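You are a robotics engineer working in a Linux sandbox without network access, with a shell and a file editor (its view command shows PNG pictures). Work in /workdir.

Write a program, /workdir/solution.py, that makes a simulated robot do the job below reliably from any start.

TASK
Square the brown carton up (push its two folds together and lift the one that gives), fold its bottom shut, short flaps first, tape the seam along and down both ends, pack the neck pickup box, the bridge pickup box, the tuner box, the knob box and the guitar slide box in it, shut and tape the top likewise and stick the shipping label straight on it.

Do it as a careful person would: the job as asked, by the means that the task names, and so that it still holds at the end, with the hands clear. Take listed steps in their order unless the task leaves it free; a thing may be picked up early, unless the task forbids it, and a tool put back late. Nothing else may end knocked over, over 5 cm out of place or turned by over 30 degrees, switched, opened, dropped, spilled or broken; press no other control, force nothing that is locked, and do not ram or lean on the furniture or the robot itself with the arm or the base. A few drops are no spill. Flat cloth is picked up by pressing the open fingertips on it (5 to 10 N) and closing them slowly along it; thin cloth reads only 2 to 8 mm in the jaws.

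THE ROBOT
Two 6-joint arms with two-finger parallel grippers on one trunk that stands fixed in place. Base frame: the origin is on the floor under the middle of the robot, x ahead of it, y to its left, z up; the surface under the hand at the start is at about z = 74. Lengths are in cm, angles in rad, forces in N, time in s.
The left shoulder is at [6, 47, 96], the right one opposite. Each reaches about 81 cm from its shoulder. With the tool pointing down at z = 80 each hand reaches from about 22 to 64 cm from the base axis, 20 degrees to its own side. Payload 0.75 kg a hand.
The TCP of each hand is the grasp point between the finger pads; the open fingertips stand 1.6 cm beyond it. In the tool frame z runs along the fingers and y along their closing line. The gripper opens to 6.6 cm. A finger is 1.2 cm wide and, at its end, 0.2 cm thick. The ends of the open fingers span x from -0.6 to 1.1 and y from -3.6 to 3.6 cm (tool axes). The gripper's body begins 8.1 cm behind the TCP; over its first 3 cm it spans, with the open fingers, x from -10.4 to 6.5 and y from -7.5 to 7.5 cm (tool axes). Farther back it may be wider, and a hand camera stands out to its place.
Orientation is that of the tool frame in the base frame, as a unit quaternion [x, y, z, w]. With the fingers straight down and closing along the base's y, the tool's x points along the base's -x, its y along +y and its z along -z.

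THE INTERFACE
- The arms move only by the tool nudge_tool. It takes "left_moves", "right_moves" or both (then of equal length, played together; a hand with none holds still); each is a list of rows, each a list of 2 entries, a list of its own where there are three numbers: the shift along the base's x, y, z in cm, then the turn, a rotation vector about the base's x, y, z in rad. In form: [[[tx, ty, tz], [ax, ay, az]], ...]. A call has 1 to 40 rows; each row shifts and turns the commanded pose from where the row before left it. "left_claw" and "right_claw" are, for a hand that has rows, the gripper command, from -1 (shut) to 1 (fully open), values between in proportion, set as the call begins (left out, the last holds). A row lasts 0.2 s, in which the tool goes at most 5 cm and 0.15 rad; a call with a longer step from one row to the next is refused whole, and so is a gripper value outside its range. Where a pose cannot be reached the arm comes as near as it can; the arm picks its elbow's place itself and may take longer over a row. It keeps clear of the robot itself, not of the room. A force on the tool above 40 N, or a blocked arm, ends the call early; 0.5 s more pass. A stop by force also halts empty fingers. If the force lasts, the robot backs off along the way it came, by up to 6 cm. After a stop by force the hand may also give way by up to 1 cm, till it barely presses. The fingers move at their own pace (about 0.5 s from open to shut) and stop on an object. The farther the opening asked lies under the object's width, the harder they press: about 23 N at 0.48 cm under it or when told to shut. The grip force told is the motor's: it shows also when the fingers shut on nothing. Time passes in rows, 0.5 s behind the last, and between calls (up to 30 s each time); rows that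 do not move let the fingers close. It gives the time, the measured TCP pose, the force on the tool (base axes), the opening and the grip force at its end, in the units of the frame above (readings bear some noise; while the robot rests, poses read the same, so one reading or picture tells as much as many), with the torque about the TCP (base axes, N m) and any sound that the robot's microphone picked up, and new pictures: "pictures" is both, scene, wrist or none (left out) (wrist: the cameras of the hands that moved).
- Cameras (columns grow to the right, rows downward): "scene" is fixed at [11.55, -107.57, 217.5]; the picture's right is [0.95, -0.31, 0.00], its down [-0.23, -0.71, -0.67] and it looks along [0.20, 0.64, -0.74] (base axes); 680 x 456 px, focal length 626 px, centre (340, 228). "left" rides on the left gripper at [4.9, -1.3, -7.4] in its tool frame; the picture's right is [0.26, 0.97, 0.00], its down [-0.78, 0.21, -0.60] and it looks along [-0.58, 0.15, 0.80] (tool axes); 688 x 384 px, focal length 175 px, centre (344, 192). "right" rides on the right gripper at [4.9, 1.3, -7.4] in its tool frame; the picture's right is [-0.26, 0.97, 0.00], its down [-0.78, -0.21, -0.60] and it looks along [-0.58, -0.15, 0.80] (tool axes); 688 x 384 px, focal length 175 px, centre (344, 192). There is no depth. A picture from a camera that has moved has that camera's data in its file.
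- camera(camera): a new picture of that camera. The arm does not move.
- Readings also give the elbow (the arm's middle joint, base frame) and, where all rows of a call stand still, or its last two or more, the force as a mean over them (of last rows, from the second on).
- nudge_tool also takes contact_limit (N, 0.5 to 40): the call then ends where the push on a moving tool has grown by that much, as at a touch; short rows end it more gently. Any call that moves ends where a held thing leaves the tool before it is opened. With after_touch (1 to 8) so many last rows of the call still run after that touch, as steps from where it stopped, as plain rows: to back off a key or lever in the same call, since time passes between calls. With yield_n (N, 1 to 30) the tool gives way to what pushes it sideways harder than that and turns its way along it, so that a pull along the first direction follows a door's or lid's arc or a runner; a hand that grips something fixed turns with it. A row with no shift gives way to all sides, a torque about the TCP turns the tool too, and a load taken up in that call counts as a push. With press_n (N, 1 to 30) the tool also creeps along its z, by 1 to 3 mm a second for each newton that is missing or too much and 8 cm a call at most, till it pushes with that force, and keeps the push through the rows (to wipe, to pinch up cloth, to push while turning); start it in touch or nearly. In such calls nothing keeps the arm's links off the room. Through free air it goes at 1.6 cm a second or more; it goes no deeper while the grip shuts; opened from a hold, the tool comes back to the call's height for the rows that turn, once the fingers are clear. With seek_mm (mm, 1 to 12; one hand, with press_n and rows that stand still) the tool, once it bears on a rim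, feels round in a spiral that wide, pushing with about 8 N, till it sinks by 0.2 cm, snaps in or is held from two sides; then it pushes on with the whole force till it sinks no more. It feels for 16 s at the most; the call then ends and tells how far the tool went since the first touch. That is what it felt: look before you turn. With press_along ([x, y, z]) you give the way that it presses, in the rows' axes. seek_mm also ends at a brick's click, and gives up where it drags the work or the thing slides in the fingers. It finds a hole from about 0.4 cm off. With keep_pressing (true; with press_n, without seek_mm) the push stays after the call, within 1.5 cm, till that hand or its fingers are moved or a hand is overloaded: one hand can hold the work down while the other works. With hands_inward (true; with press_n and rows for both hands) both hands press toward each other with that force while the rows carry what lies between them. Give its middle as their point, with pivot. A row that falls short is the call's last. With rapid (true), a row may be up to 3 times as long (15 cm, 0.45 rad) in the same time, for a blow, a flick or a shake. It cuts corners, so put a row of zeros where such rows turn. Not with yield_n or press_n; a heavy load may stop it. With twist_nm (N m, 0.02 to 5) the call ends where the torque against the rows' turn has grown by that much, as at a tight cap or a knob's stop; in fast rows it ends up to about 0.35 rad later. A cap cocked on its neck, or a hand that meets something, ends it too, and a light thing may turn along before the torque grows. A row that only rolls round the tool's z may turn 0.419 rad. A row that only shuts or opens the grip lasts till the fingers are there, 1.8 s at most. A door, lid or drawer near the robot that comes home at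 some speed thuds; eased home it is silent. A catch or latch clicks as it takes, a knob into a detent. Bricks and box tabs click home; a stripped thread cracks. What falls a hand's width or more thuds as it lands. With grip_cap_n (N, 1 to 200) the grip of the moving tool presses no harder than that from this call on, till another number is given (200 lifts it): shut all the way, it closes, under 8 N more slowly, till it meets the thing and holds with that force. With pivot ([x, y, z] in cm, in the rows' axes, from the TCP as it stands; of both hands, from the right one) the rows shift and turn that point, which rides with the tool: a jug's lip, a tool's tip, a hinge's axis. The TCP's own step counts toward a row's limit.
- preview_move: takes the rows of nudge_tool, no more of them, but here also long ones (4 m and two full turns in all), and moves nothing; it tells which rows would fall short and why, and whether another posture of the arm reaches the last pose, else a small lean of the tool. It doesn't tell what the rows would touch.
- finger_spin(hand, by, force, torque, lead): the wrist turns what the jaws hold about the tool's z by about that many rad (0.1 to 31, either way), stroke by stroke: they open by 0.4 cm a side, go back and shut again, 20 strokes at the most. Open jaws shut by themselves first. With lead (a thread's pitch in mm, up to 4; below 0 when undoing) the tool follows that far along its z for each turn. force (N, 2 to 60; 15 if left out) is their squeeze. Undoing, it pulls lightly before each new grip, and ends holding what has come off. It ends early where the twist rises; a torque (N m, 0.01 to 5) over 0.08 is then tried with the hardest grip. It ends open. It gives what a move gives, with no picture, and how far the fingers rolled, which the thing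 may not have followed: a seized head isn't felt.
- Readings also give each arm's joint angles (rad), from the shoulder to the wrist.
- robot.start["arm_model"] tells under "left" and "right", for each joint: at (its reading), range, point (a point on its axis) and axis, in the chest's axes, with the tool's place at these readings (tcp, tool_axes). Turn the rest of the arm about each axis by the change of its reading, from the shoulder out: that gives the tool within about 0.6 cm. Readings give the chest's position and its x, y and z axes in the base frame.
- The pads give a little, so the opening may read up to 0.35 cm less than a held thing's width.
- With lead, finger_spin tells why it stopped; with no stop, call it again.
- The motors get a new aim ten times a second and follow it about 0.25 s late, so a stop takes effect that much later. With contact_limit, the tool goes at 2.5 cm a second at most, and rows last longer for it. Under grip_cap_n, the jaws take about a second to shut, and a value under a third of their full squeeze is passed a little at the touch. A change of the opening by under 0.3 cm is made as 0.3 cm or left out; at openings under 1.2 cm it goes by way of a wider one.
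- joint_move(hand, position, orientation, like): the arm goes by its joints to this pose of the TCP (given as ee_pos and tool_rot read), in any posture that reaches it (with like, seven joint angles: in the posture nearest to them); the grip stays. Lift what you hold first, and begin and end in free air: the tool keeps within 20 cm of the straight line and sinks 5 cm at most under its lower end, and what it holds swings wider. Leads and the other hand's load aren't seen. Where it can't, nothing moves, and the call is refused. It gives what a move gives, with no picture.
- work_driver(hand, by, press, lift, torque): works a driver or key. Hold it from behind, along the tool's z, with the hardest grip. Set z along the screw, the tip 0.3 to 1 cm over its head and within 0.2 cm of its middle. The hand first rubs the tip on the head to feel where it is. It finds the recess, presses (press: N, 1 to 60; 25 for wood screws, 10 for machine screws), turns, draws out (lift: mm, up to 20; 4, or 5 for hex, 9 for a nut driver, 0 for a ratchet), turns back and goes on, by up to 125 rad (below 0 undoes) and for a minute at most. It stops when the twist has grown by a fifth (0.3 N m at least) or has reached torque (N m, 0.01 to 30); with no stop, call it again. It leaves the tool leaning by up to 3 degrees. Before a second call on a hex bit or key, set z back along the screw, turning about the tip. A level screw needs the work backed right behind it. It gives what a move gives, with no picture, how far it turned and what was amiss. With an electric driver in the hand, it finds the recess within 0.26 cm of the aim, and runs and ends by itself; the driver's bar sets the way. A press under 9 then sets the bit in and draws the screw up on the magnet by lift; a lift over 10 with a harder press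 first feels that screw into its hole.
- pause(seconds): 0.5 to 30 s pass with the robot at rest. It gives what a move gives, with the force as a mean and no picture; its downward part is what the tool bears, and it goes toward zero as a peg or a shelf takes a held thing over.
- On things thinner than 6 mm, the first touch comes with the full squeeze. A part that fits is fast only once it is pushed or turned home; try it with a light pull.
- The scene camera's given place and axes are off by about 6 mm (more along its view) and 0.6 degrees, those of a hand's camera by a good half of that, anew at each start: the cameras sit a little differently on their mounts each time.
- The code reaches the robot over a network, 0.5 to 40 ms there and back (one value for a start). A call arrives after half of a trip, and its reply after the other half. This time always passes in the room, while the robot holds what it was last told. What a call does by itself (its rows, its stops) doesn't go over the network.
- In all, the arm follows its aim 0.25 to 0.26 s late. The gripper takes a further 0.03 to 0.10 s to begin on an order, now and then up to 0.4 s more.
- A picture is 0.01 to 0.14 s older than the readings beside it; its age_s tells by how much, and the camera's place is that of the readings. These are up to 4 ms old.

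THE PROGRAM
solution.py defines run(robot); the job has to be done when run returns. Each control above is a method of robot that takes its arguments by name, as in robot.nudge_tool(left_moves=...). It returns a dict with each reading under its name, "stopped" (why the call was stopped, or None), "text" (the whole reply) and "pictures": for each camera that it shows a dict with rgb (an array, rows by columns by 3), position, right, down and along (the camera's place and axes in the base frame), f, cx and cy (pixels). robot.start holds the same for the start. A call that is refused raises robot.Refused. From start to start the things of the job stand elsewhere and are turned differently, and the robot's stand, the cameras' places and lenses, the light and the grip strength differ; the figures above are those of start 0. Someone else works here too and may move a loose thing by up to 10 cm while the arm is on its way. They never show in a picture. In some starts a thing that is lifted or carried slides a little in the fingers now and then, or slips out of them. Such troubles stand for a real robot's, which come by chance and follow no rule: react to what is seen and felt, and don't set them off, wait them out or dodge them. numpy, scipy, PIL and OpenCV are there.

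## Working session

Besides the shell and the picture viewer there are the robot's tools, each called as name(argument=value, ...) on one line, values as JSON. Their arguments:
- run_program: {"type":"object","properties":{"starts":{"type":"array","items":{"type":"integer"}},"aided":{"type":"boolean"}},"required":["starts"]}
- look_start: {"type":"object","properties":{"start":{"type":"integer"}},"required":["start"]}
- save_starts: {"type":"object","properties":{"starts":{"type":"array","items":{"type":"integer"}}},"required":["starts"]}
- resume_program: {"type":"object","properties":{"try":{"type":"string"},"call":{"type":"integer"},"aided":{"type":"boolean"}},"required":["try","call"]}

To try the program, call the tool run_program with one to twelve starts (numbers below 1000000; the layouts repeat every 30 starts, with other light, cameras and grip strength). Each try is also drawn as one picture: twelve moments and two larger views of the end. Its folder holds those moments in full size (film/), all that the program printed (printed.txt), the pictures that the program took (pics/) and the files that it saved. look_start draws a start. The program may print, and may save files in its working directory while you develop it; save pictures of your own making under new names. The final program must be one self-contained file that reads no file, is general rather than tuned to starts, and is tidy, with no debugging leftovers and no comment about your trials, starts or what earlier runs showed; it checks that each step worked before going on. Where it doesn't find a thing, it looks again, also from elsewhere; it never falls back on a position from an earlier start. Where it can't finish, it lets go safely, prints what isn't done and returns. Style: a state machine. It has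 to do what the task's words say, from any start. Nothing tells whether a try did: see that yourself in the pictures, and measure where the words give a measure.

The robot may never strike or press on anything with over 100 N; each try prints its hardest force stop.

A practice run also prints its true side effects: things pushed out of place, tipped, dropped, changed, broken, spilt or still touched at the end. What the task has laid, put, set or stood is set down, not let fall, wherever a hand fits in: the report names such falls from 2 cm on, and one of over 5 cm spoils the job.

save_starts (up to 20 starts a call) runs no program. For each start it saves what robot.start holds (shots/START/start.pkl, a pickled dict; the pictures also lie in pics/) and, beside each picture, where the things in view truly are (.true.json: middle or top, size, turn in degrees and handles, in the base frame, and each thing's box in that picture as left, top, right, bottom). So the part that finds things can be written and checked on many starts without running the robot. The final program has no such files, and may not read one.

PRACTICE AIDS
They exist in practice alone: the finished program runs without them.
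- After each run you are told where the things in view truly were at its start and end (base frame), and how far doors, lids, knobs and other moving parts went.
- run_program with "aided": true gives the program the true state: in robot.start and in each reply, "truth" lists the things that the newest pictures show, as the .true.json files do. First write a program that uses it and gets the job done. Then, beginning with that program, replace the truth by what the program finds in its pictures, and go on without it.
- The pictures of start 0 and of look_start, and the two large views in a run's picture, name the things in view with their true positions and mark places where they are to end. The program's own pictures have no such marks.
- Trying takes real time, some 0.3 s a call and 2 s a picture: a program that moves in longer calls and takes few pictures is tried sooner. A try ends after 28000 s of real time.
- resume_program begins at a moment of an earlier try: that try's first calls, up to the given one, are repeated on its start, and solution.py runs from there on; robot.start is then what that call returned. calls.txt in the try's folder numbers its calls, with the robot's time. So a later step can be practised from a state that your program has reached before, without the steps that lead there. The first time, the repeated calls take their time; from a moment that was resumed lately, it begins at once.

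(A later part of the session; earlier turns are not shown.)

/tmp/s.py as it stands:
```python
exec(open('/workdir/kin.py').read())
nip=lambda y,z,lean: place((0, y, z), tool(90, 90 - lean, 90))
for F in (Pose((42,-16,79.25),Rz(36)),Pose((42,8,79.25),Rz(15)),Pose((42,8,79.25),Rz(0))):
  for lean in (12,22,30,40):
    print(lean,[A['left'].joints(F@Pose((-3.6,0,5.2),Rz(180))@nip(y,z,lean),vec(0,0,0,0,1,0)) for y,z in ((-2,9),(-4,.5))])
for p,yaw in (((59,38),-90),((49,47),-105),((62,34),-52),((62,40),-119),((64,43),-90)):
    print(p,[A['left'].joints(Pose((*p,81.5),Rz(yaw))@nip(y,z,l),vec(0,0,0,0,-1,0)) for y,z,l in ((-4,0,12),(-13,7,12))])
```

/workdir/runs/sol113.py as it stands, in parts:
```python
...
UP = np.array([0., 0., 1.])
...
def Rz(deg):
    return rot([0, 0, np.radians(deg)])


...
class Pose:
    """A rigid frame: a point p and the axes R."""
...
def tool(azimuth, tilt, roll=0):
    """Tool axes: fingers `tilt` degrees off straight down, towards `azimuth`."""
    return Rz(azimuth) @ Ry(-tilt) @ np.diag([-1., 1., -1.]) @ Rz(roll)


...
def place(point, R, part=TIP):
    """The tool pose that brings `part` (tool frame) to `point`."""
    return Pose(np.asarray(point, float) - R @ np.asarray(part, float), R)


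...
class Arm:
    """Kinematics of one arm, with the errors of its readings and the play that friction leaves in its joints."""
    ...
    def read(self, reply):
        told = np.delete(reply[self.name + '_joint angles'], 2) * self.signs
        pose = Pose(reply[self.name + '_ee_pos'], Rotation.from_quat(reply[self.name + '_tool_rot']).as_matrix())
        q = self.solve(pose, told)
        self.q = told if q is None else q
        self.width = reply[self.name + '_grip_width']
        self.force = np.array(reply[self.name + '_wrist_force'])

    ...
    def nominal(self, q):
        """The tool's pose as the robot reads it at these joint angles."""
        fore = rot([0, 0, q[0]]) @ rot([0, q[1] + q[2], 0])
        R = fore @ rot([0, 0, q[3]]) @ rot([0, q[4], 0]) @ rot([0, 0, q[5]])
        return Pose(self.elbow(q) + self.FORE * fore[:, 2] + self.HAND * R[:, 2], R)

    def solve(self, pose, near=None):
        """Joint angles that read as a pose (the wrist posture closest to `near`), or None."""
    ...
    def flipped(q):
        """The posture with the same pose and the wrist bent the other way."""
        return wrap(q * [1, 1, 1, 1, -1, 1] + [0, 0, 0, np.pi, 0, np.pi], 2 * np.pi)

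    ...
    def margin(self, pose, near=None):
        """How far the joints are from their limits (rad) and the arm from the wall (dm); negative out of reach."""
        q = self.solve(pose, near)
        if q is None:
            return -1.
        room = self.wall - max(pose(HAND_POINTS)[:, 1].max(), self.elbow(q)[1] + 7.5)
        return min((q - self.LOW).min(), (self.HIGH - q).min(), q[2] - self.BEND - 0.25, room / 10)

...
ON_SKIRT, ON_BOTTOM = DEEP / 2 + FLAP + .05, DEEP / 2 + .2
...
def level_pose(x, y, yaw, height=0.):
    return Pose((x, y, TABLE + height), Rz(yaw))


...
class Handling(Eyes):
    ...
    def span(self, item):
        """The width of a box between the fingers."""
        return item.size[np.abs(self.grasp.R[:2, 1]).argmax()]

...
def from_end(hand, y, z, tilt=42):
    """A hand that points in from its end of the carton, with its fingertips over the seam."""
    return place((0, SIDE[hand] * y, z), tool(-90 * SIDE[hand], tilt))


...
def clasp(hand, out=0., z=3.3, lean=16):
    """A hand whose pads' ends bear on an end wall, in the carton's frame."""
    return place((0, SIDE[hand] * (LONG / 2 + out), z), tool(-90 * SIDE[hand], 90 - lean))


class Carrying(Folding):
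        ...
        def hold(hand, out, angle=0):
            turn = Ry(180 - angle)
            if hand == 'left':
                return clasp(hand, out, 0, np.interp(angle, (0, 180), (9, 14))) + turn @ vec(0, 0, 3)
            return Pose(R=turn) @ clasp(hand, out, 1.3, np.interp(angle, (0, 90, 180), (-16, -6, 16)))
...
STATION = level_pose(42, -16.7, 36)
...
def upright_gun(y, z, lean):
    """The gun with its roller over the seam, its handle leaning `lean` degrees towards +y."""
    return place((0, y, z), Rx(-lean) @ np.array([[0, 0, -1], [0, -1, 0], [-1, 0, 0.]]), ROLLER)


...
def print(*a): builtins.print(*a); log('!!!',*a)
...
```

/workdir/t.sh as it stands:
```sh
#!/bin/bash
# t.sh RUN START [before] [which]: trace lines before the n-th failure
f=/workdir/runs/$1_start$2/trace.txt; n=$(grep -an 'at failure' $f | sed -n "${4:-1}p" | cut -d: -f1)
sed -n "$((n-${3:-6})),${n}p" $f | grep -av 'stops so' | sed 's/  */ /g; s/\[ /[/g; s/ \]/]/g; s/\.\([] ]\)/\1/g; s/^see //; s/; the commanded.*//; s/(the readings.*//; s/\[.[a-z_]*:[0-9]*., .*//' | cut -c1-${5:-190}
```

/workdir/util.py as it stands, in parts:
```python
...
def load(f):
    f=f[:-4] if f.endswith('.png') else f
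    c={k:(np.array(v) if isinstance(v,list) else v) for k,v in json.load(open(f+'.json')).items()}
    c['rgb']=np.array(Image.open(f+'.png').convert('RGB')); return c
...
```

```bash
cd /workdir && cat > lean.py <<'EOF'
import numpy as np,os
os.makedirs('/tmp/x',exist_ok=True); os.chdir('/tmp/x')
N={'MOCK':True}; exec(''.join(open('/workdir/new/%s.py'%f).read() for f in 'core see things eyes handle square shut tape pack job'.split()),N); globals().update(N)
np.set_printoptions(precision=2,suppress=True,linewidth=200)
arm=Arm('right')
if __name__=='__main__':
  for h in (ON_SKIRT,ON_BOTTOM):
    F=STATION+UP*h
    for droop in (0,12):
      g=Pose((-4.7,-1.78,-.5),tool(0,38+droop*0,180))
      g=Pose(g.p,Rz(droop)@g.R)
      for y,z,L in [(-13.5,.3,-52),(0,6.4,0)]+[(13.5,z,L) for z in (4.3,-1) for L in (58,66,74,82)]:
        p=F@upright_gun(y,z,L)@g; q=arm.solve(p); w=p.p-20*p.R[:,2]
        print('h%.0f d%d'%(h,droop),(y,z,L),'tcp',p.p.round(0),'wrist',w.round(0),'%.1f'%np.linalg.norm(w-arm.shoulder),q,'%.2f'%arm.margin(p))
EOF
python3 lean.py; grep -n "gun" runs/113_start48/log.txt | sed -n 1,14p | cut -c1-200
```

```text
h13 d0 (-13.5, 0.3, -52) tcp [ 60. -41.  96.] wrist [ 53. -58. 104.] 49.0 [-0.23  0.59  1.45  1.28  1.26 -0.95] 0.63
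h13 d0 (0, 6.4, 0) tcp [ 44. -19. 112.] wrist [ 32. -28. 125.] 42.6 [ 0.63 -0.14  1.78 -0.01  0.6   0.01] 1.33
h13 d0 (13.5, 4.3, 58) tcp [ 26.   6. 104.] wrist [  7.   5. 111.] 54.2 [ 1.55  0.64  1.13 -1.26  1.44  0.62] 0.58
h13 d0 (13.5, 4.3, 66) tcp [ 25.   7. 102.] wrist [  6.   7. 107.] 55.2 [ 1.57  0.75  1.05 -1.33  1.51  0.56] 0.47
h13 d0 (13.5, 4.3, 74) tcp [ 24.   8. 100.] wrist [  5.   9. 103.] 56.1 [ 1.59  0.87  0.97 -1.4   1.56  0.49] 0.36
h13 d0 (13.5, 4.3, 82) tcp [24.  9. 97.] wrist [ 4. 10. 99.] 56.8 [ 1.61  0.97  0.9  -1.47  1.61  0.42] 0.25
h13 d0 (13.5, -1, 58) tcp [26.  6. 99.] wrist [  7.   5. 105.] 53.0 [ 1.55  0.7   1.21 -1.28  1.4   0.76] 0.52
h13 d0 (13.5, -1, 66) tcp [25.  7. 97.] wrist [  6.   7. 102.] 54.4 [ 1.57  0.82  1.11 -1.33  1.48  0.68] 0.40
h13 d0 (13.5, -1, 74) tcp [24.  8. 94.] wrist [ 5.  9. 98.] 55.7 [ 1.59  0.94  1.01 -1.4   1.54  0.6 ] 0.28
h13 d0 (13.5, -1, 82) tcp [24.  9. 92.] wrist [ 4. 10. 94.] 56.8 [ 1.61  1.07  0.91 -1.47  1.6   0.51] 0.16
h13 d12 (-13.5, 0.3, -52) tcp [ 60. -41.  96.] wrist [ 52. -57. 106.] 48.1 [-0.2   0.52  1.51  1.21  1.14 -1.06] 0.70
h13 d12 (0, 6.4, 0) tcp [ 44. -19. 112.] wrist [ 30. -26. 124.] 42.5 [ 0.71 -0.13  1.78 -0.34  0.61  0.17] 1.32
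h13 d12 (13.5, 4.3, 58) tcp [ 26.   6. 104.] wrist [  7.   6. 108.] 54.5 [ 1.56  0.7   1.1  -1.37  1.52  0.5 ] 0.52
h13 d12 (13.5, 4.3, 66) tcp [ 25.   7. 102.] wrist [  5.   8. 105.] 55.4 [ 1.58  0.81  1.03 -1.44  1.57  0.43] 0.41
h13 d12 (13.5, 4.3, 74) tcp [ 24.   8. 100.] wrist [  4.   9. 101.] 56.2 [ 1.6   0.92  0.96 -1.51  1.62  0.36] 0.31
h13 d12 (13.5, 4.3, 82) tcp [24.  9. 97.] wrist [ 4. 10. 96.] 56.8 [ 1.61  1.02  0.9  -1.59  1.65  0.29] 0.20
h13 d12 (13.5, -1, 58) tcp [26.  6. 99.] wrist [  7.   6. 103.] 53.5 [ 1.56  0.76  1.17 -1.37  1.49  0.63] 0.46
h13 d12 (13.5, -1, 66) tcp [25.  7. 97.] wrist [ 5.  8. 99.] 54.9 [ 1.58  0.88  1.07 -1.44  1.56  0.55] 0.34
h13 d12 (13.5, -1, 74) tcp [24.  8. 94.] wrist [ 4.  9. 95.] 56.0 [ 1.6   1.    0.98 -1.51  1.61  0.47] 0.22
h13 d12 (13.5, -1, 82) tcp [24.  9. 92.] wrist [ 4. 10. 91.] 57.1 [ 1.61  1.12  0.88 -1.58  1.65  0.38] 0.10
h5 d0 (-13.5, 0.3, -52) tcp [ 60. -41.  89.] wrist [ 53. -58.  96.] 48.4 [-0.23  0.73  1.49  1.34  1.21 -1.13] 0.49
h5 d0 (0, 6.4, 0) tcp [ 44. -19. 104.] wrist [ 32. -28. 117.] 37.8 [ 0.63 -0.09  1.99 -0.01  0.33  0.01] 1.12
h5 d0 (13.5, 4.3, 58) tcp [26.  6. 96.] wrist [  7.   5. 103.] 52.6 [ 1.55  0.73  1.24 -1.29  1.38  0.82] 0.49
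h5 d0 (13.5, 4.3, 66) tcp [25.  7. 94.] wrist [ 6.  7. 99.] 54.2 [ 1.57  0.86  1.12 -1.34  1.47  0.74] 0.36
h5 d0 (13.5, 4.3, 74) tcp [24.  8. 92.] wrist [ 5.  9. 95.] 55.7 [ 1.59  0.99  1.01 -1.4   1.54  0.65] 0.23
h5 d0 (13.5, 4.3, 82) tcp [24.  9. 89.] wrist [ 4. 10. 91.] 57.0 [ 1.61  1.12  0.89 -1.47  1.59  0.55] 0.10
h5 d0 (13.5, -1, 58) tcp [26.  6. 91.] wrist [ 7.  5. 97.] 52.2 [ 1.55  0.82  1.26 -1.31  1.35  0.93] 0.40
h5 d0 (13.5, -1, 66) tcp [25.  7. 89.] wrist [ 6.  7. 94.] 54.2 [ 1.57  0.95  1.13 -1.35  1.44  0.83] 0.27
h5 d0 (13.5, -1, 74) tcp [24.  8. 86.] wrist [ 5.  9. 90.] 56.0 [ 1.59  1.1   0.98 -1.4   1.52  0.73] 0.13
h5 d0 (13.5, -1, 82) tcp [24.  9. 84.] wrist [ 4. 10. 86.] 57.7 [ 1.61  1.25  0.82 -1.46  1.59  0.61] -0.02
h5 d12 (-13.5, 0.3, -52) tcp [ 60. -41.  89.] wrist [ 52. -57.  98.] 47.1 [-0.2   0.66  1.56  1.3   1.08 -1.26] 0.56
h5 d12 (0, 6.4, 0) tcp [ 44. -19. 104.] wrist [ 30. -26. 116.] 37.8 [ 0.71 -0.08  1.99 -0.56  0.37  0.42] 1.11
h5 d12 (13.5, 4.3, 58) tcp [26.  6. 96.] wrist [  7.   6. 100.] 53.2 [ 1.56  0.8   1.19 -1.38  1.48  0.69] 0.42
h5 d12 (13.5, 4.3, 66) tcp [25.  7. 94.] wrist [ 5.  8. 97.] 54.8 [ 1.58  0.92  1.08 -1.44  1.55  0.6 ] 0.30
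h5 d12 (13.5, 4.3, 74) tcp [24.  8. 92.] wrist [ 4.  9. 93.] 56.1 [ 1.6   1.05  0.97 -1.51  1.61  0.51] 0.17
h5 d12 (13.5, 4.3, 82) tcp [24.  9. 89.] wrist [ 4. 10. 88.] 57.3 [ 1.61  1.18  0.85 -1.58  1.65  0.41] 0.04
h5 d12 (13.5, -1, 58) tcp [26.  6. 91.] wrist [ 7.  6. 95.] 53.1 [ 1.56  0.89  1.2  -1.39  1.46  0.79] 0.33
h5 d12 (13.5, -1, 66) tcp [25.  7. 89.] wrist [ 5.  8. 91.] 55.0 [ 1.58  1.03  1.07 -1.44  1.54  0.69] 0.19
h5 d12 (13.5, -1, 74) tcp [24.  8. 86.] wrist [ 4.  9. 87.] 56.7 [ 1.6   1.17  0.92 -1.5   1.6   0.57] 0.05
h5 d12 (13.5, -1, 82) tcp [24.  9. 84.] wrist [ 4. 10. 83.] 58.3 [ 1.61  1.32  0.75 -1.57  1.65  0.45] -0.10
15:===== park_gun call 14 t 13.3 cpu 3
18:see move_gun:1148 #28 p19 sr q0.75/377 m70 z1 tape g [ 51.1 -63.6 -50. ] d[0.1 0.2] -0 t0 z0.0
53:see sight_roller:1621 #222 p97 lrs q0.64/712 m91 z17 gun [ 0.  -0.1  0.2 -0.5 12.6  0.1] box [ 42.1 -17.3  36.6] w91 [90 90 89 90] d[0.1 0.2] -0.3 | true t0 w90 [90 90 90 90] z0.1
54:see sight_roller:1621 #227 p100 lrs q0.64/688 m94 z3 gun [ 0.3 -0.1 -0.   0.1  0.1  1.3] box [ 42.1 -17.3  36.7] w90 [90 90 89 90] d[0.1 0.1] -0.2 | true t0 w90 [90 90 90 90] z0.0
58:see sight_roller:1621 #236 p103 lrs q0.65/732 m103 z5 gun [ 0.2 -0.1 -0.1 -0.4 -0.6  2.1] box [ 42.  -17.3  36.3] w90 [90 90 90 91] d[-0.   0.2] -0.6 | true t0 w90 [90 90 90 90] z0.0
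61:see sight_roller:1621 #243 p106 lrs q0.70/629 m100 z3 gun [ 0.  -0.   0.   0.1 -1.6 -1.7] box [ 42.2 -17.1  36.4] w90 [90 90 90 90] d[-0.1  0.2] -0.5 | true t0 w90 [90 90 90 90] z0.0
65:  TXT 257 stow_gun:1683 ['heard: snap']
76:see sight_roller:1621 #302 p126 lrs q0.63/717 m90 z12 gun [ 0.   0.   0.2 -0.4 12.3  0.3] box [ 42.1 -17.4  36.5] w90 [90 92 90 90] d[0.1 0.2] -0.4 | true t0 w90 [90 90 90 90] z0.0
77:see sight_roller:1621 #307 p129 lrs q0.62/678 m89 z1 gun [ 0.2 -0.  -0.1  0.2  0.3  0.9] box [ 42.  -17.5  36.5] w90 [90 92 90 90] d[0.1 0.2] -0.4 | true t0 w90 [90 90 90 90] z0.0
80:see sight_roller:1621 #316 p132 lrs q0.63/724 m97 z3 gun [ 0.1 -0.1 -0.  -0.7 -0.9  2.1] box [ 42.  -17.5  35.8] w90 [90 92 90 91] d[0.  0.2] -1.1 | true t0 w90 [90 90 90 90] z0.0
83:see sight_roller:1621 #323 p135 lrs q0.71/620 m101 z3 gun [ 0.  -0.1  0.   0.5 -1.4 -1.5] box [ 42.2 -17.2  36.2] w90 [90 92 91 91] d[-0.   0.2] -0.6 | true t0 w90 [90 90 90 90] z0.0
87:  TXT 338 stow_gun:1683 ['heard: snap']
98:see sight_roller:1621 #385 p155 lrs q0.61/733 m87 z13 gun [ 0.2 -0.   0.1 -0.3 13.2  0.6] box [ 42.1 -17.5  36.7] w90 [93 93 90 90] d[0.1 0.2] -0.1 | true t0 w90 [90 90 90 90] z0.0
99:see sight_roller:1621 #390 p158 lrs q0.62/690 m88 z2 gun [ 0.3  0.  -0.1  0.2 -0.1  1.2] box [ 42.1 -17.6  36.5] w90 [93 93 90 91] d[0.1 0.1] -0.3 | true t0 w90 [90 90 90 90] z-0.0
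```

```bash
cd /workdir && cat > lean2.py <<'EOF'
from lean import *
import pickle
D=pickle.load(open('/workdir/runs/113_start48/data.pkl','rb'))
for i in (228,230,239,251,252,253,254):
    x=D['rec'][i-1][1]; arm.read(x); p=arm.nominal(arm.q); print(i,p.p.round(0),p.R[:,2],arm.q,'%.1f'%np.linalg.norm(p.p-20*p.R[:,2]-arm.shoulder))
for tilt in (50,26):
  g=Pose((-4.7,-1.78,-.5),tool(0,tilt,180))
  for S in [(42,-16.7,36),(42,-20,36),(42,-22,36),(42,-16.7,45),(42,-20,45),(40,-20,45),(44,-18,50)]:
    out=[]
    for h in (ON_SKIRT,ON_BOTTOM):
      F=level_pose(*S)+UP*h
      out.append(['%.2f'%arm.margin(F@upright_gun(y,z,L)@g) for y,z,L in [(-18,9,-45),(-15.5,.3,-52),(0,6.4,0)]+[(14,z,L) for z in (4.3,-1) for L in (58,66,74)]])
    print(tilt,S,*[' '.join(o)+' |' for o in out])
EOF
python3 lean2.py
```

```text
228 [ 61. -41.  96.] [ 0.11  0.86 -0.49] [-0.21  0.75  1.09  1.05  1.51 -0.73] 54.6
230 [ 59. -41.  97.] [ 0.14  0.86 -0.49] [-0.21  0.66  1.23  1.06  1.46 -0.79] 52.7
239 [ 46. -22. 112.] [ 0.5   0.42 -0.76] [ 0.49 -0.06  1.6   0.18  0.9  -0.21] 46.3
251 [ 26.   6. 106.] [ 0.91 -0.09 -0.4 ] [ 1.54  0.76  0.81 -1.16  1.64  0.43] 57.8
252 [ 26.   6. 105.] [ 0.91 -0.12 -0.39] [ 1.54  0.76  0.85 -1.17  1.64  0.46] 57.4
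253 [ 27.   3. 103.] [ 0.92 -0.11 -0.39] [ 1.52  0.66  1.08 -1.17  1.56  0.57] 54.7
254 [ 28.   3. 101.] [ 0.91 -0.1  -0.4 ] [ 1.5   0.66  1.17 -1.17  1.5   0.67] 53.6
50 (42, -16.7, 36) 0.35 0.48 1.13 0.26 0.09 -0.08 0.36 0.20 -0.01 | 0.51 0.36 1.24 0.34 0.18 -0.03 0.27 0.09 -0.15 |
50 (42, -20, 36) 0.25 0.44 1.20 0.55 0.43 0.31 0.51 0.38 0.24 | 0.47 0.33 1.23 0.48 0.34 0.20 0.40 0.25 0.09 |
50 (42, -22, 36) 0.16 0.41 1.23 0.59 0.52 0.40 0.58 0.46 0.33 | 0.44 0.31 1.19 0.55 0.42 0.28 0.47 0.32 0.18 |
50 (42, -16.7, 45) -1.00 -0.02 1.10 0.65 0.54 0.43 0.60 0.47 0.35 | -0.08 0.08 1.22 0.56 0.44 0.31 0.48 0.34 0.20 |
50 (42, -20, 45) -1.00 -0.08 1.16 0.70 0.63 0.55 0.70 0.58 0.46 | -0.08 0.01 1.26 0.67 0.54 0.41 0.57 0.44 0.30 |
50 (40, -20, 45) -0.08 0.23 1.23 0.66 0.59 0.53 0.70 0.58 0.46 | 0.08 0.17 1.20 0.66 0.54 0.41 0.57 0.43 0.30 |
50 (44, -18, 50) -1.00 -1.00 1.03 0.80 0.71 0.60 0.75 0.63 0.51 | -1.00 -1.00 1.17 0.71 0.59 0.46 0.61 0.48 0.35 |
26 (42, -16.7, 36) 0.80 0.65 1.15 0.68 0.58 0.48 0.61 0.50 0.39 | 0.70 0.49 0.38 0.57 0.46 0.34 0.46 0.35 0.23 |
26 (42, -20, 36) 0.76 0.63 1.09 0.79 0.69 0.59 0.71 0.60 0.49 | 0.67 0.47 0.90 0.66 0.55 0.44 0.55 0.43 0.32 |
26 (42, -22, 36) 0.74 0.61 1.06 0.85 0.75 0.65 0.76 0.65 0.55 | 0.65 0.45 0.87 0.71 0.60 0.49 0.60 0.48 0.37 |
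26 (42, -16.7, 45) 0.57 0.47 1.18 0.86 0.76 0.67 0.77 0.67 0.56 | 0.51 0.33 0.99 0.72 0.61 0.51 0.61 0.49 0.38 |
26 (42, -20, 45) 0.52 0.45 1.13 0.95 0.86 0.75 0.86 0.75 0.64 | 0.48 0.31 0.94 0.80 0.69 0.58 0.68 0.56 0.45 |
26 (40, -20, 45) 0.63 0.51 1.07 0.95 0.85 0.75 0.85 0.75 0.64 | 0.55 0.37 0.88 0.80 0.69 0.58 0.68 0.56 0.44 |
26 (44, -18, 50) -0.08 0.25 1.24 0.99 0.90 0.80 0.89 0.79 0.68 | 0.24 0.12 1.06 0.84 0.73 0.62 0.71 0.59 0.48 |
```

```bash
cd /workdir && cat > lean3.py <<'EOF'
from lean import *
L=Arm('left'); g=Pose((-4.7,-1.78,-.5),tool(0,50,180))
def dist(a,p): return 60.1-np.linalg.norm(p.p-19.98*p.R[:,2]-a.shoulder)
def mar(a,p,flip=False):
    q=a.solve(p)
    if q is None: return -1
    if flip: q=a.flipped(q)
    return min((q-a.LOW).min(),(a.HIGH-q).min())
def table(S,far=68,hold=(4.9,7.5,-140,54),span=(5,38)):
    R={}
    for n,h in (('S',ON_SKIRT),('B',ON_BOTTOM)):
        F=level_pose(*S)+UP*h
        for k,w in dict(app=(-18,9,-45),near=(-15.5,.3,-52),aloft=(-18,10.6,-45),far=(14,4.5,far),far2=(14,0,far)).items():
            p=F@upright_gun(*w)@g; R[n+k]=(dist(arm,p),mar(arm,p))
        for k,p in dict(span12=place((0,span[0],12),tool(-90,span[1])),span5=place((0,span[0],5.3),tool(-90,span[1])),hold=place((hold[0],hold[1],5.3),tool(*hold[2:])),holdup=place((hold[0]+1,hold[1]+1,7.8),tool(*hold[2:])),end=from_end('left',20,6,15),end2=from_end('left',20,16,15)).items():
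            R[n+k]=(dist(L,F@p),mar(L,F@p))
        R[n+'claspL']=(dist(L,F@clasp('left',-1.8)),mar(L,F@clasp('left',-1.8),True))
        R[n+'claspR']=(dist(arm,F@clasp('right',2.5)),mar(arm,F@clasp('right',2.5)))
    return R
if __name__=='__main__':
  for S in [(42,-16.7,36),(41,-17,39),(40,-17,40),(40,-17.5,42),(39,-17.5,42),(41,-18.5,38)]:
    R=table(S); print(S,' '.join('%s %.1f/%.2f'%(k,*v) for k,v in R.items() if v[0]<4.5 or v[1]<.25))
EOF
python3 lean3.py; grep -n "hold_shut\|open_out" runs/113_start40/log.txt | head -5 | cut -c1-200; cat new/eyes.py | sed -n 1,30p
```

```text
(42, -16.7, 36) Sapp 2.2/0.53 Saloft 1.6/0.52 Sfar 0.1/0.18 Sfar2 0.8/0.17 Sspan12 1.3/0.44 Sspan5 3.2/0.44 Shold 4.4/0.41 Send2 4.5/0.77 SclaspR 3.8/0.22 Baloft 4.3/0.53 Bfar 1.1/0.13 Bfar2 1.2/0.06 Bspan12 3.5/0.43 BclaspR 3.3/0.07
(41, -17, 39) Sapp 1.2/0.46 Saloft 0.6/0.44 Sfar 2.2/0.34 Sfar2 3.0/0.30 Sspan12 1.3/0.44 Sspan5 3.2/0.44 Send2 4.3/0.76 SclaspR 3.3/0.18 Bapp 3.6/0.47 Baloft 3.2/0.47 Bfar 3.3/0.26 Bfar2 3.4/0.18 Bspan12 3.5/0.43 BclaspR 2.9/0.05
(40, -17, 40) Sapp 1.5/0.49 Saloft 0.9/0.47 Sfar 2.8/0.37 Sfar2 3.5/0.33 Sspan12 1.6/0.46 Sspan5 3.5/0.45 SclaspR 3.8/0.18 Bapp 4.0/0.48 Baloft 3.5/0.49 Bfar 3.8/0.29 Bfar2 3.9/0.21 Bspan12 3.8/0.44 BclaspR 3.4/0.07
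(40, -17.5, 42) Sapp 0.2/0.37 Snear 3.6/0.39 Saloft -0.4/0.33 Sspan12 1.0/0.41 Sspan5 2.9/0.42 Send2 3.9/0.74 SclaspR 2.9/0.14 Bapp 2.6/0.41 Bnear 4.4/0.28 Baloft 2.2/0.42 Bspan12 3.2/0.41 Bspan5 4.3/0.34 BclaspR 2.4/0.03
(39, -17.5, 42) Sapp 1.1/0.46 Saloft 0.5/0.43 Sfar 4.4/0.45 Sspan12 1.3/0.44 Sspan5 3.3/0.44 Send2 4.2/0.74 SclaspR 3.9/0.16 Bapp 3.6/0.46 Baloft 3.2/0.47 Bspan12 3.6/0.43 BclaspR 3.4/0.08
(41, -18.5, 38) Sapp 1.5/0.48 Saloft 0.9/0.46 Sfar 3.1/0.39 Sfar2 3.8/0.34 Sspan12 0.0/0.32 Sspan5 2.0/0.37 Send2 3.2/0.71 SclaspR 3.9/0.18 Bapp 3.9/0.48 Baloft 3.5/0.49 Bfar 4.1/0.30 Bfar2 4.2/0.22 Bspan12 2.2/0.36 Bspan5 3.3/0.30 BclaspR 3.4/0.08
57:see open_out:1555 #243 p104 lrs q0.40/461 m10 z22 box [ 44.9 -19.2  32.6] w88 [86 93 44 59] d[0.4 0.9] -4.2 | true t11 w90 [86 106 40 42] z1.8
58:see open_out:1555 #243 p104 lrs q0.40/467 m13 z14 box [ 45.  -19.4  33.5] w88 [77 95 43 60] d[0.5 0.7] -3.4 | true t11 w90 [86 106 40 42] z1.8
59:see open_out:1555 #243 p104 lrs q0.41/464 m17 z9 box [ 45.  -19.4  33.8] w88 [76 95 43 61] d[0.5 0.7] -3.1 | true t11 w90 [86 106 40 42] z1.7
60:   at failure p107 [ 42.9 -17.9  87.1] y36.9 t0 w90 [86 86 40 42] ['tape_bottom:1957', 'tape_seam:1690', 'hold_shut:1608', 'move:350', 'follow:265']
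64:see hold_shut:1609 #260 p112 sl q0.63/537 m71 z3 box [ 43.1 -18.3  35.8] w91 [88 89 41 54] d[ 0.2 -0.4] -1.1 | true t0 w90 [86 86 40 42] z0.1


STAND = Pose((0, 0, 41.5)), (32, 130, 83)
REST = {'left': place((36, 36, 102), tool(-25, 10)), 'right': place((26, -64, 95), tool(-40, 20))}
VANTAGES = [{'left': REST['left'], 'right': place((38, -24, 102), tool(25, 10))},
            {'left': place((42, 32, 100), tool(25, 0)), 'right': place((36, -44, 100), tool(25, 0))},
            {'left': place((48, 32, 100), tool(-45, 20)), 'right': place((48, -38, 100), tool(25, 20))},
            {'left': place((42, 38, 100), tool(-45, 0)), 'right': place((48, -26, 100), tool(45, 0))}]


class Eyes(Body):
    """The robot with its cameras, and what it has seen."""

    def __init__(self, robot):
        super().__init__(robot)
        self.errors, self.tints, self.views = Errors(self.arm), {}, []
        self.flat, self.gun, self.label, self.items, self.carton = Tube(), the_gun(), the_label(), the_items(), None

    def look(self, *cameras, loaded=()):
        """New views, with the arms left out of them. A `loaded` hand bears on something, which bends its arm."""
        views = []
        for camera in cameras or CAMERAS:
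            view = View(self.robot.camera(camera=camera)['pictures'][camera], camera, self.arm)
            view.site, view.unrest = self.errors.site(view), 3.5 if camera in loaded else 1
            view.error = self.errors.predict([view])[0]
            for arm in self.arm.values():
                for piece in arm.pieces() if arm is not view.arm else ():
                    view.hide(piece)
            if camera not in self.tints:
                self.tints[camera] = view.table_tint()
```

```bash
cd /workdir && ./t.sh 113 33 12 | cut -c1-230; ./t.sh 113 52 10 | cut -c1-230; python3 rl.py 113 33 | tail -2;  python3 rl.py 113 50
```

```text
513 830 tape_seam:1693>run_tape:1658 P5 r[2.1 9.2 24.7]>[-0.6 -0.3 0.2] F[-2 -7 3] w2.2 [42.4 -16.5 79.2] y34.4 t0 w90 [90 90 90 90]
 TXT 514 run_tape:1661 ['heard: rip']
514 834 tape_seam:1693>run_tape:1661 P5 r[1.2 12.8 23.5]>[0.8 -0.9 1.2] F[0 0 -1] w2.2 [42.4 -16.5 79.2] y34.3 t0 w90 [90 90 90 90]
515 842 tape_seam:1693>run_tape:1664 r[1.3 27.6 17.2]>[-0 0.2 0.1] F[-1 -20 -5] w2.2 [42.4 -16.5 79.2] y34.3 t0 w90 [90 90 90 90]
516 843 run_tape:1665>on_wall:1638 r[1.4 27.2 16.9]>[-0.1 -0 -0.1] F[-1 -21 -4] w2.2 [42.4 -16.5 79.2] y34.3 t0 w90 [90 90 90 90]
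 TXT 517 on_wall:1639 ['heard: rip']
517 846 run_tape:1665>on_wall:1639 P6 r[0.6 25.1 15.7]>[-0.5 2.2 1.3] F[-1 23 -6] w2.2 [42.4 -16.5 79.2] y34.3 t0 w90 [90 90 90 90]
 TXT 518 on_wall:1640 ['heard: rip, snap, rip']
518 849 run_tape:1665>on_wall:1640 P5 r[0.9 23.9 12.5]>[-1 2.3 -1] F[-4 13 -3] w2.3 [42.4 -16.5 79.2] y34.3 t0 w90 [90 90 90 90]
519 851 tape_seam:1693>run_tape:1667 r[2.5 26.3 13]>[-2.1 1 -0] F[-1 -19 -4] w2.3 [42.4 -16.5 79.2] y34.3 t0 w90 [90 90 90 90]
STOP 520 tape_seam:1694>stow_gun:1682 stopped in row 4 (right hand): the force on the tool passed its limit at 40 N 
520 852 tape_seam:1694>stow_gun:1682 r[2.4 25.5 12]>[0.7 -2.9 15.8] F[-1 -14 -4] w2.3 [42.3 -16.5 79.2] y34.4 t0 w90 [90 90 90 90]
 at failure p190 [42.3 -16.5 79.2] y34.4 t0 w90 [90 90 90 90] 
440 730 shift:1562>close_in:1545 l[3.4 29.4 2]>[0.4 0.1 -0.1] F[2 -1 3] w6.6 [36.2 1.7 79.2] y0.5 t0 w90 [87 87 46 48]
441 731 shift:1562>close_in:1545 l[16.3 23.8 13.5]>[-12.9 5.6 -11.4] F[-3 2 3] w6.6 [36.2 1.7 79.2] y0.5 t0 w90 [87 87 46 48]
442 734 shift:1562>close_in:1545 l[0.4 13.7 10.7]>[-0.4 0.1 -0.4] F[-4 -1 3] w6.6 [36.2 1.7 79.2] y0.5 t0 w90 [87 87 46 48]
443 736 shift:1562>close_in:1545 r[0.1 -13.9 10.3]>[-0.1 0.1 -0] F[2 1 4] w6.6 [36.2 1.7 79.2] y0.5 t0 w90 [87 87 46 48]
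444 737 shift:1562>close_in:1546 l[0 13.9 3.3]>[0 -0.1 0] F[-4 2 4] w6.6 r[0.1 -13.9 3.3]>[-0.1 0.1 -0] F[-6 -2 4] w6.6 [36.2 1.7 79.2] y0.5 t0 w90 [87 87 46 48]
close_in:1547 #447 p164 lrs q0.61/551 m69 z2 box [35.9 1.6 0.2] w90 [77 85 47 49] d[-0.3 -0.1] -0.4 | true t0 w90 [87 87 46 48] z-0.0
448 738 shift:1562>close_in:1548 l[-0.1 12.6 3.3]>[0.1 0.2 -0] F[-6 2 4] w6.6 r[-0.2 -12.7 3.4]>[0.2 -0.1 -0.1] F[-5 -3 4] w6.6 [36.2 1.7 79.2] y0.5 t0 w90 [87 87 46 48]
449 739 shift:1562>close_in:1548 r[0.1 -12.8 3.4]>[-0.1 -0 -0.1] F[6 2 -8] w6.6 [36.2 1.7 79.2] y0.5 t0 w90 [87 87 46 48]
STOP 450 shift:1562>close_in:1549 stopped in row 7 (right hand): the force on the tool passed its limit at 40 N 
450 742 shift:1562>close_in:1549 l[0.5 11.9 3.3]>[-0.5 -1.2 -0] F[-2 1 1] w6.6 r[0.5 -11.4 3]>[-0.5 1.9 0.3] F[0 -3 1] w6.6 [36.6 2 79.2] y0.1 t0 w90 [87 87 46 48]
 at failure p167 [36.6 2 79.2] y0.1 t0 w90 [87 87 46 48] 
494(-0.1 -13.3 0.8 L-54 g0.7) 495(-0.1 -13.3 0.9 L-54 g0.7) 496(-0.1 -12.6 0.9 L-53 g0.0)r 497(0.5 -12.6 3.7 L-48 g0.0)rr 498(0.3 -7.1 8.6 L-15 g2.1)r 502(-0.1 -9.0 7.6 L-12 g1.1) 503(-0.0 -8.0 6.6 L-15 g0.1)r 504(0.0 -1.4 6.6 L-7 g0.1)rrrr 505(0.3 -1.3 6.6 L-6 g0.1) 509(0.3 -1.3 6.6 L-6 g0.1) 510(0.3 -1.3 6.6 L-6 g0.1) 511(0.2 -1.3 6.7 L-6 g0.2) 512(1.3 5.8 6.6 L7 g0.1)rrrr 513(1.0 8.3 6.6 L13 g0.1)r 514(-1.0 12.6 5.4 L11 g-0.0)r 517(-0.8 12.7 2.3 L53 g0.1)r 518(-0.3 13.0 -2.0 L47 g0.4)rSr 524(0.4 18.0 10.2 L23 g7.1)S 

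205(-0.4 -13.4 1.0 L-54 g0.8) 206(-0.3 -13.4 1.4 L-54 g0.8) 207(-0.5 -12.7 -0.4 L-52 g0.1) 208(0.3 -12.6 2.8 L-45 g-0.0)r 209(0.1 -6.8 8.6 L-15 g2.1)r 213(-0.4 -8.6 7.5 L-13 g1.0) 214(-0.2 -8.0 6.7 L-15 g0.2)r 215(-0.1 -1.4 6.7 L-6 g0.2)rrrr 216(0.4 -1.3 6.7 L-6 g0.2) 220(0.4 -1.3 6.7 L-6 g0.2) 221(0.4 -1.3 6.7 L-6 g0.2) 222(0.4 -1.3 6.7 L-6 g0.2) 223(0.2 -1.2 6.8 L-7 g0.3) 224(0.6 6.2 6.6 L6 g0.1)rrrr 225(0.2 8.3 6.6 L12 g0.1)r 226(-0.3 10.7 6.6 L12 g0.1)r 227(-1.7 13.0 4.6 L11 g0.4) 229(-0.9 13.8 4.0 L56 g1.2) 230(-0.8 12.7 2.9 L48 g0.1)r 231(-0.4 12.9 -2.2 L47 g0.3) 233(0.4 18.6 10.8 L25 g7.9)S 
512(-0.3 -13.7 0.5 L-54 g1.1) 513(-0.1 -13.5 1.0 L-54 g0.9) 514(-0.1 -12.6 0.7 L-52 g0.0)r 515(0.7 -12.6 3.9 L-47 g-0.0)r 516(-0.0 -7.1 8.7 L-15 g2.2)r 520(-0.3 -8.7 7.6 L-13 g1.1) 521(0.1 -8.2 6.7 L-15 g0.2)r 522(0.1 -1.6 6.6 L-7 g0.1)rrrr 523(0.1 -1.5 6.6 L-7 g0.1) 527(0.1 -1.5 6.6 L-7 g0.1) 528(0.1 -1.5 6.6 L-7 g0.1) 529(0.1 -1.6 6.7 L-7 g0.2) 530(1.0 5.4 6.6 L7 g0.1)rrr 531(0.8 8.1 6.5 L12 g0.0)rr 532(-0.2 10.9 6.6 L12 g0.1)r 533(-1.3 12.7 5.2 L11 g0.1) 536(-1.1 12.9 1.2 L50 g0.3) 537(-0.1 12.9 -1.4 L48 g0.3)Sr 539(0.3 18.2 9.6 L27 g6.9)S 
594(-0.2 -13.4 0.7 L-54 g0.8) 595(-0.2 -13.6 0.9 L-54 g1.0) 596(0.1 -12.7 0.9 L-51 g0.1)r 597(0.6 -12.6 3.9 L-48 g0.0)r 603(-0.2 -7.8 6.7 L-15 g0.2)r 604(-0.3 -1.2 6.7 L-7 g0.2)rrrr 605(-0.2 -1.4 6.6 L-6 g0.1) 609(-0.2 -1.4 6.6 L-6 g0.1) 610(-0.2 -1.4 6.6 L-6 g0.1) 611(-0.3 -1.0 6.7 L-7 g0.2) 612(0.5 5.7 6.6 L6 g0.1)rrrr 613(0.7 8.3 6.6 L12 g0.1)r 614(-0.3 10.6 6.6 L13 g0.1)r 615(-1.3 12.6 5.2 L11 g0.0) 618(-1.0 12.7 1.4 L50 g0.1)r 619(-0.1 12.8 -1.2 L49 g0.2)Sr 621(0.4 18.0 9.7 L28 g6.7)S 
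```

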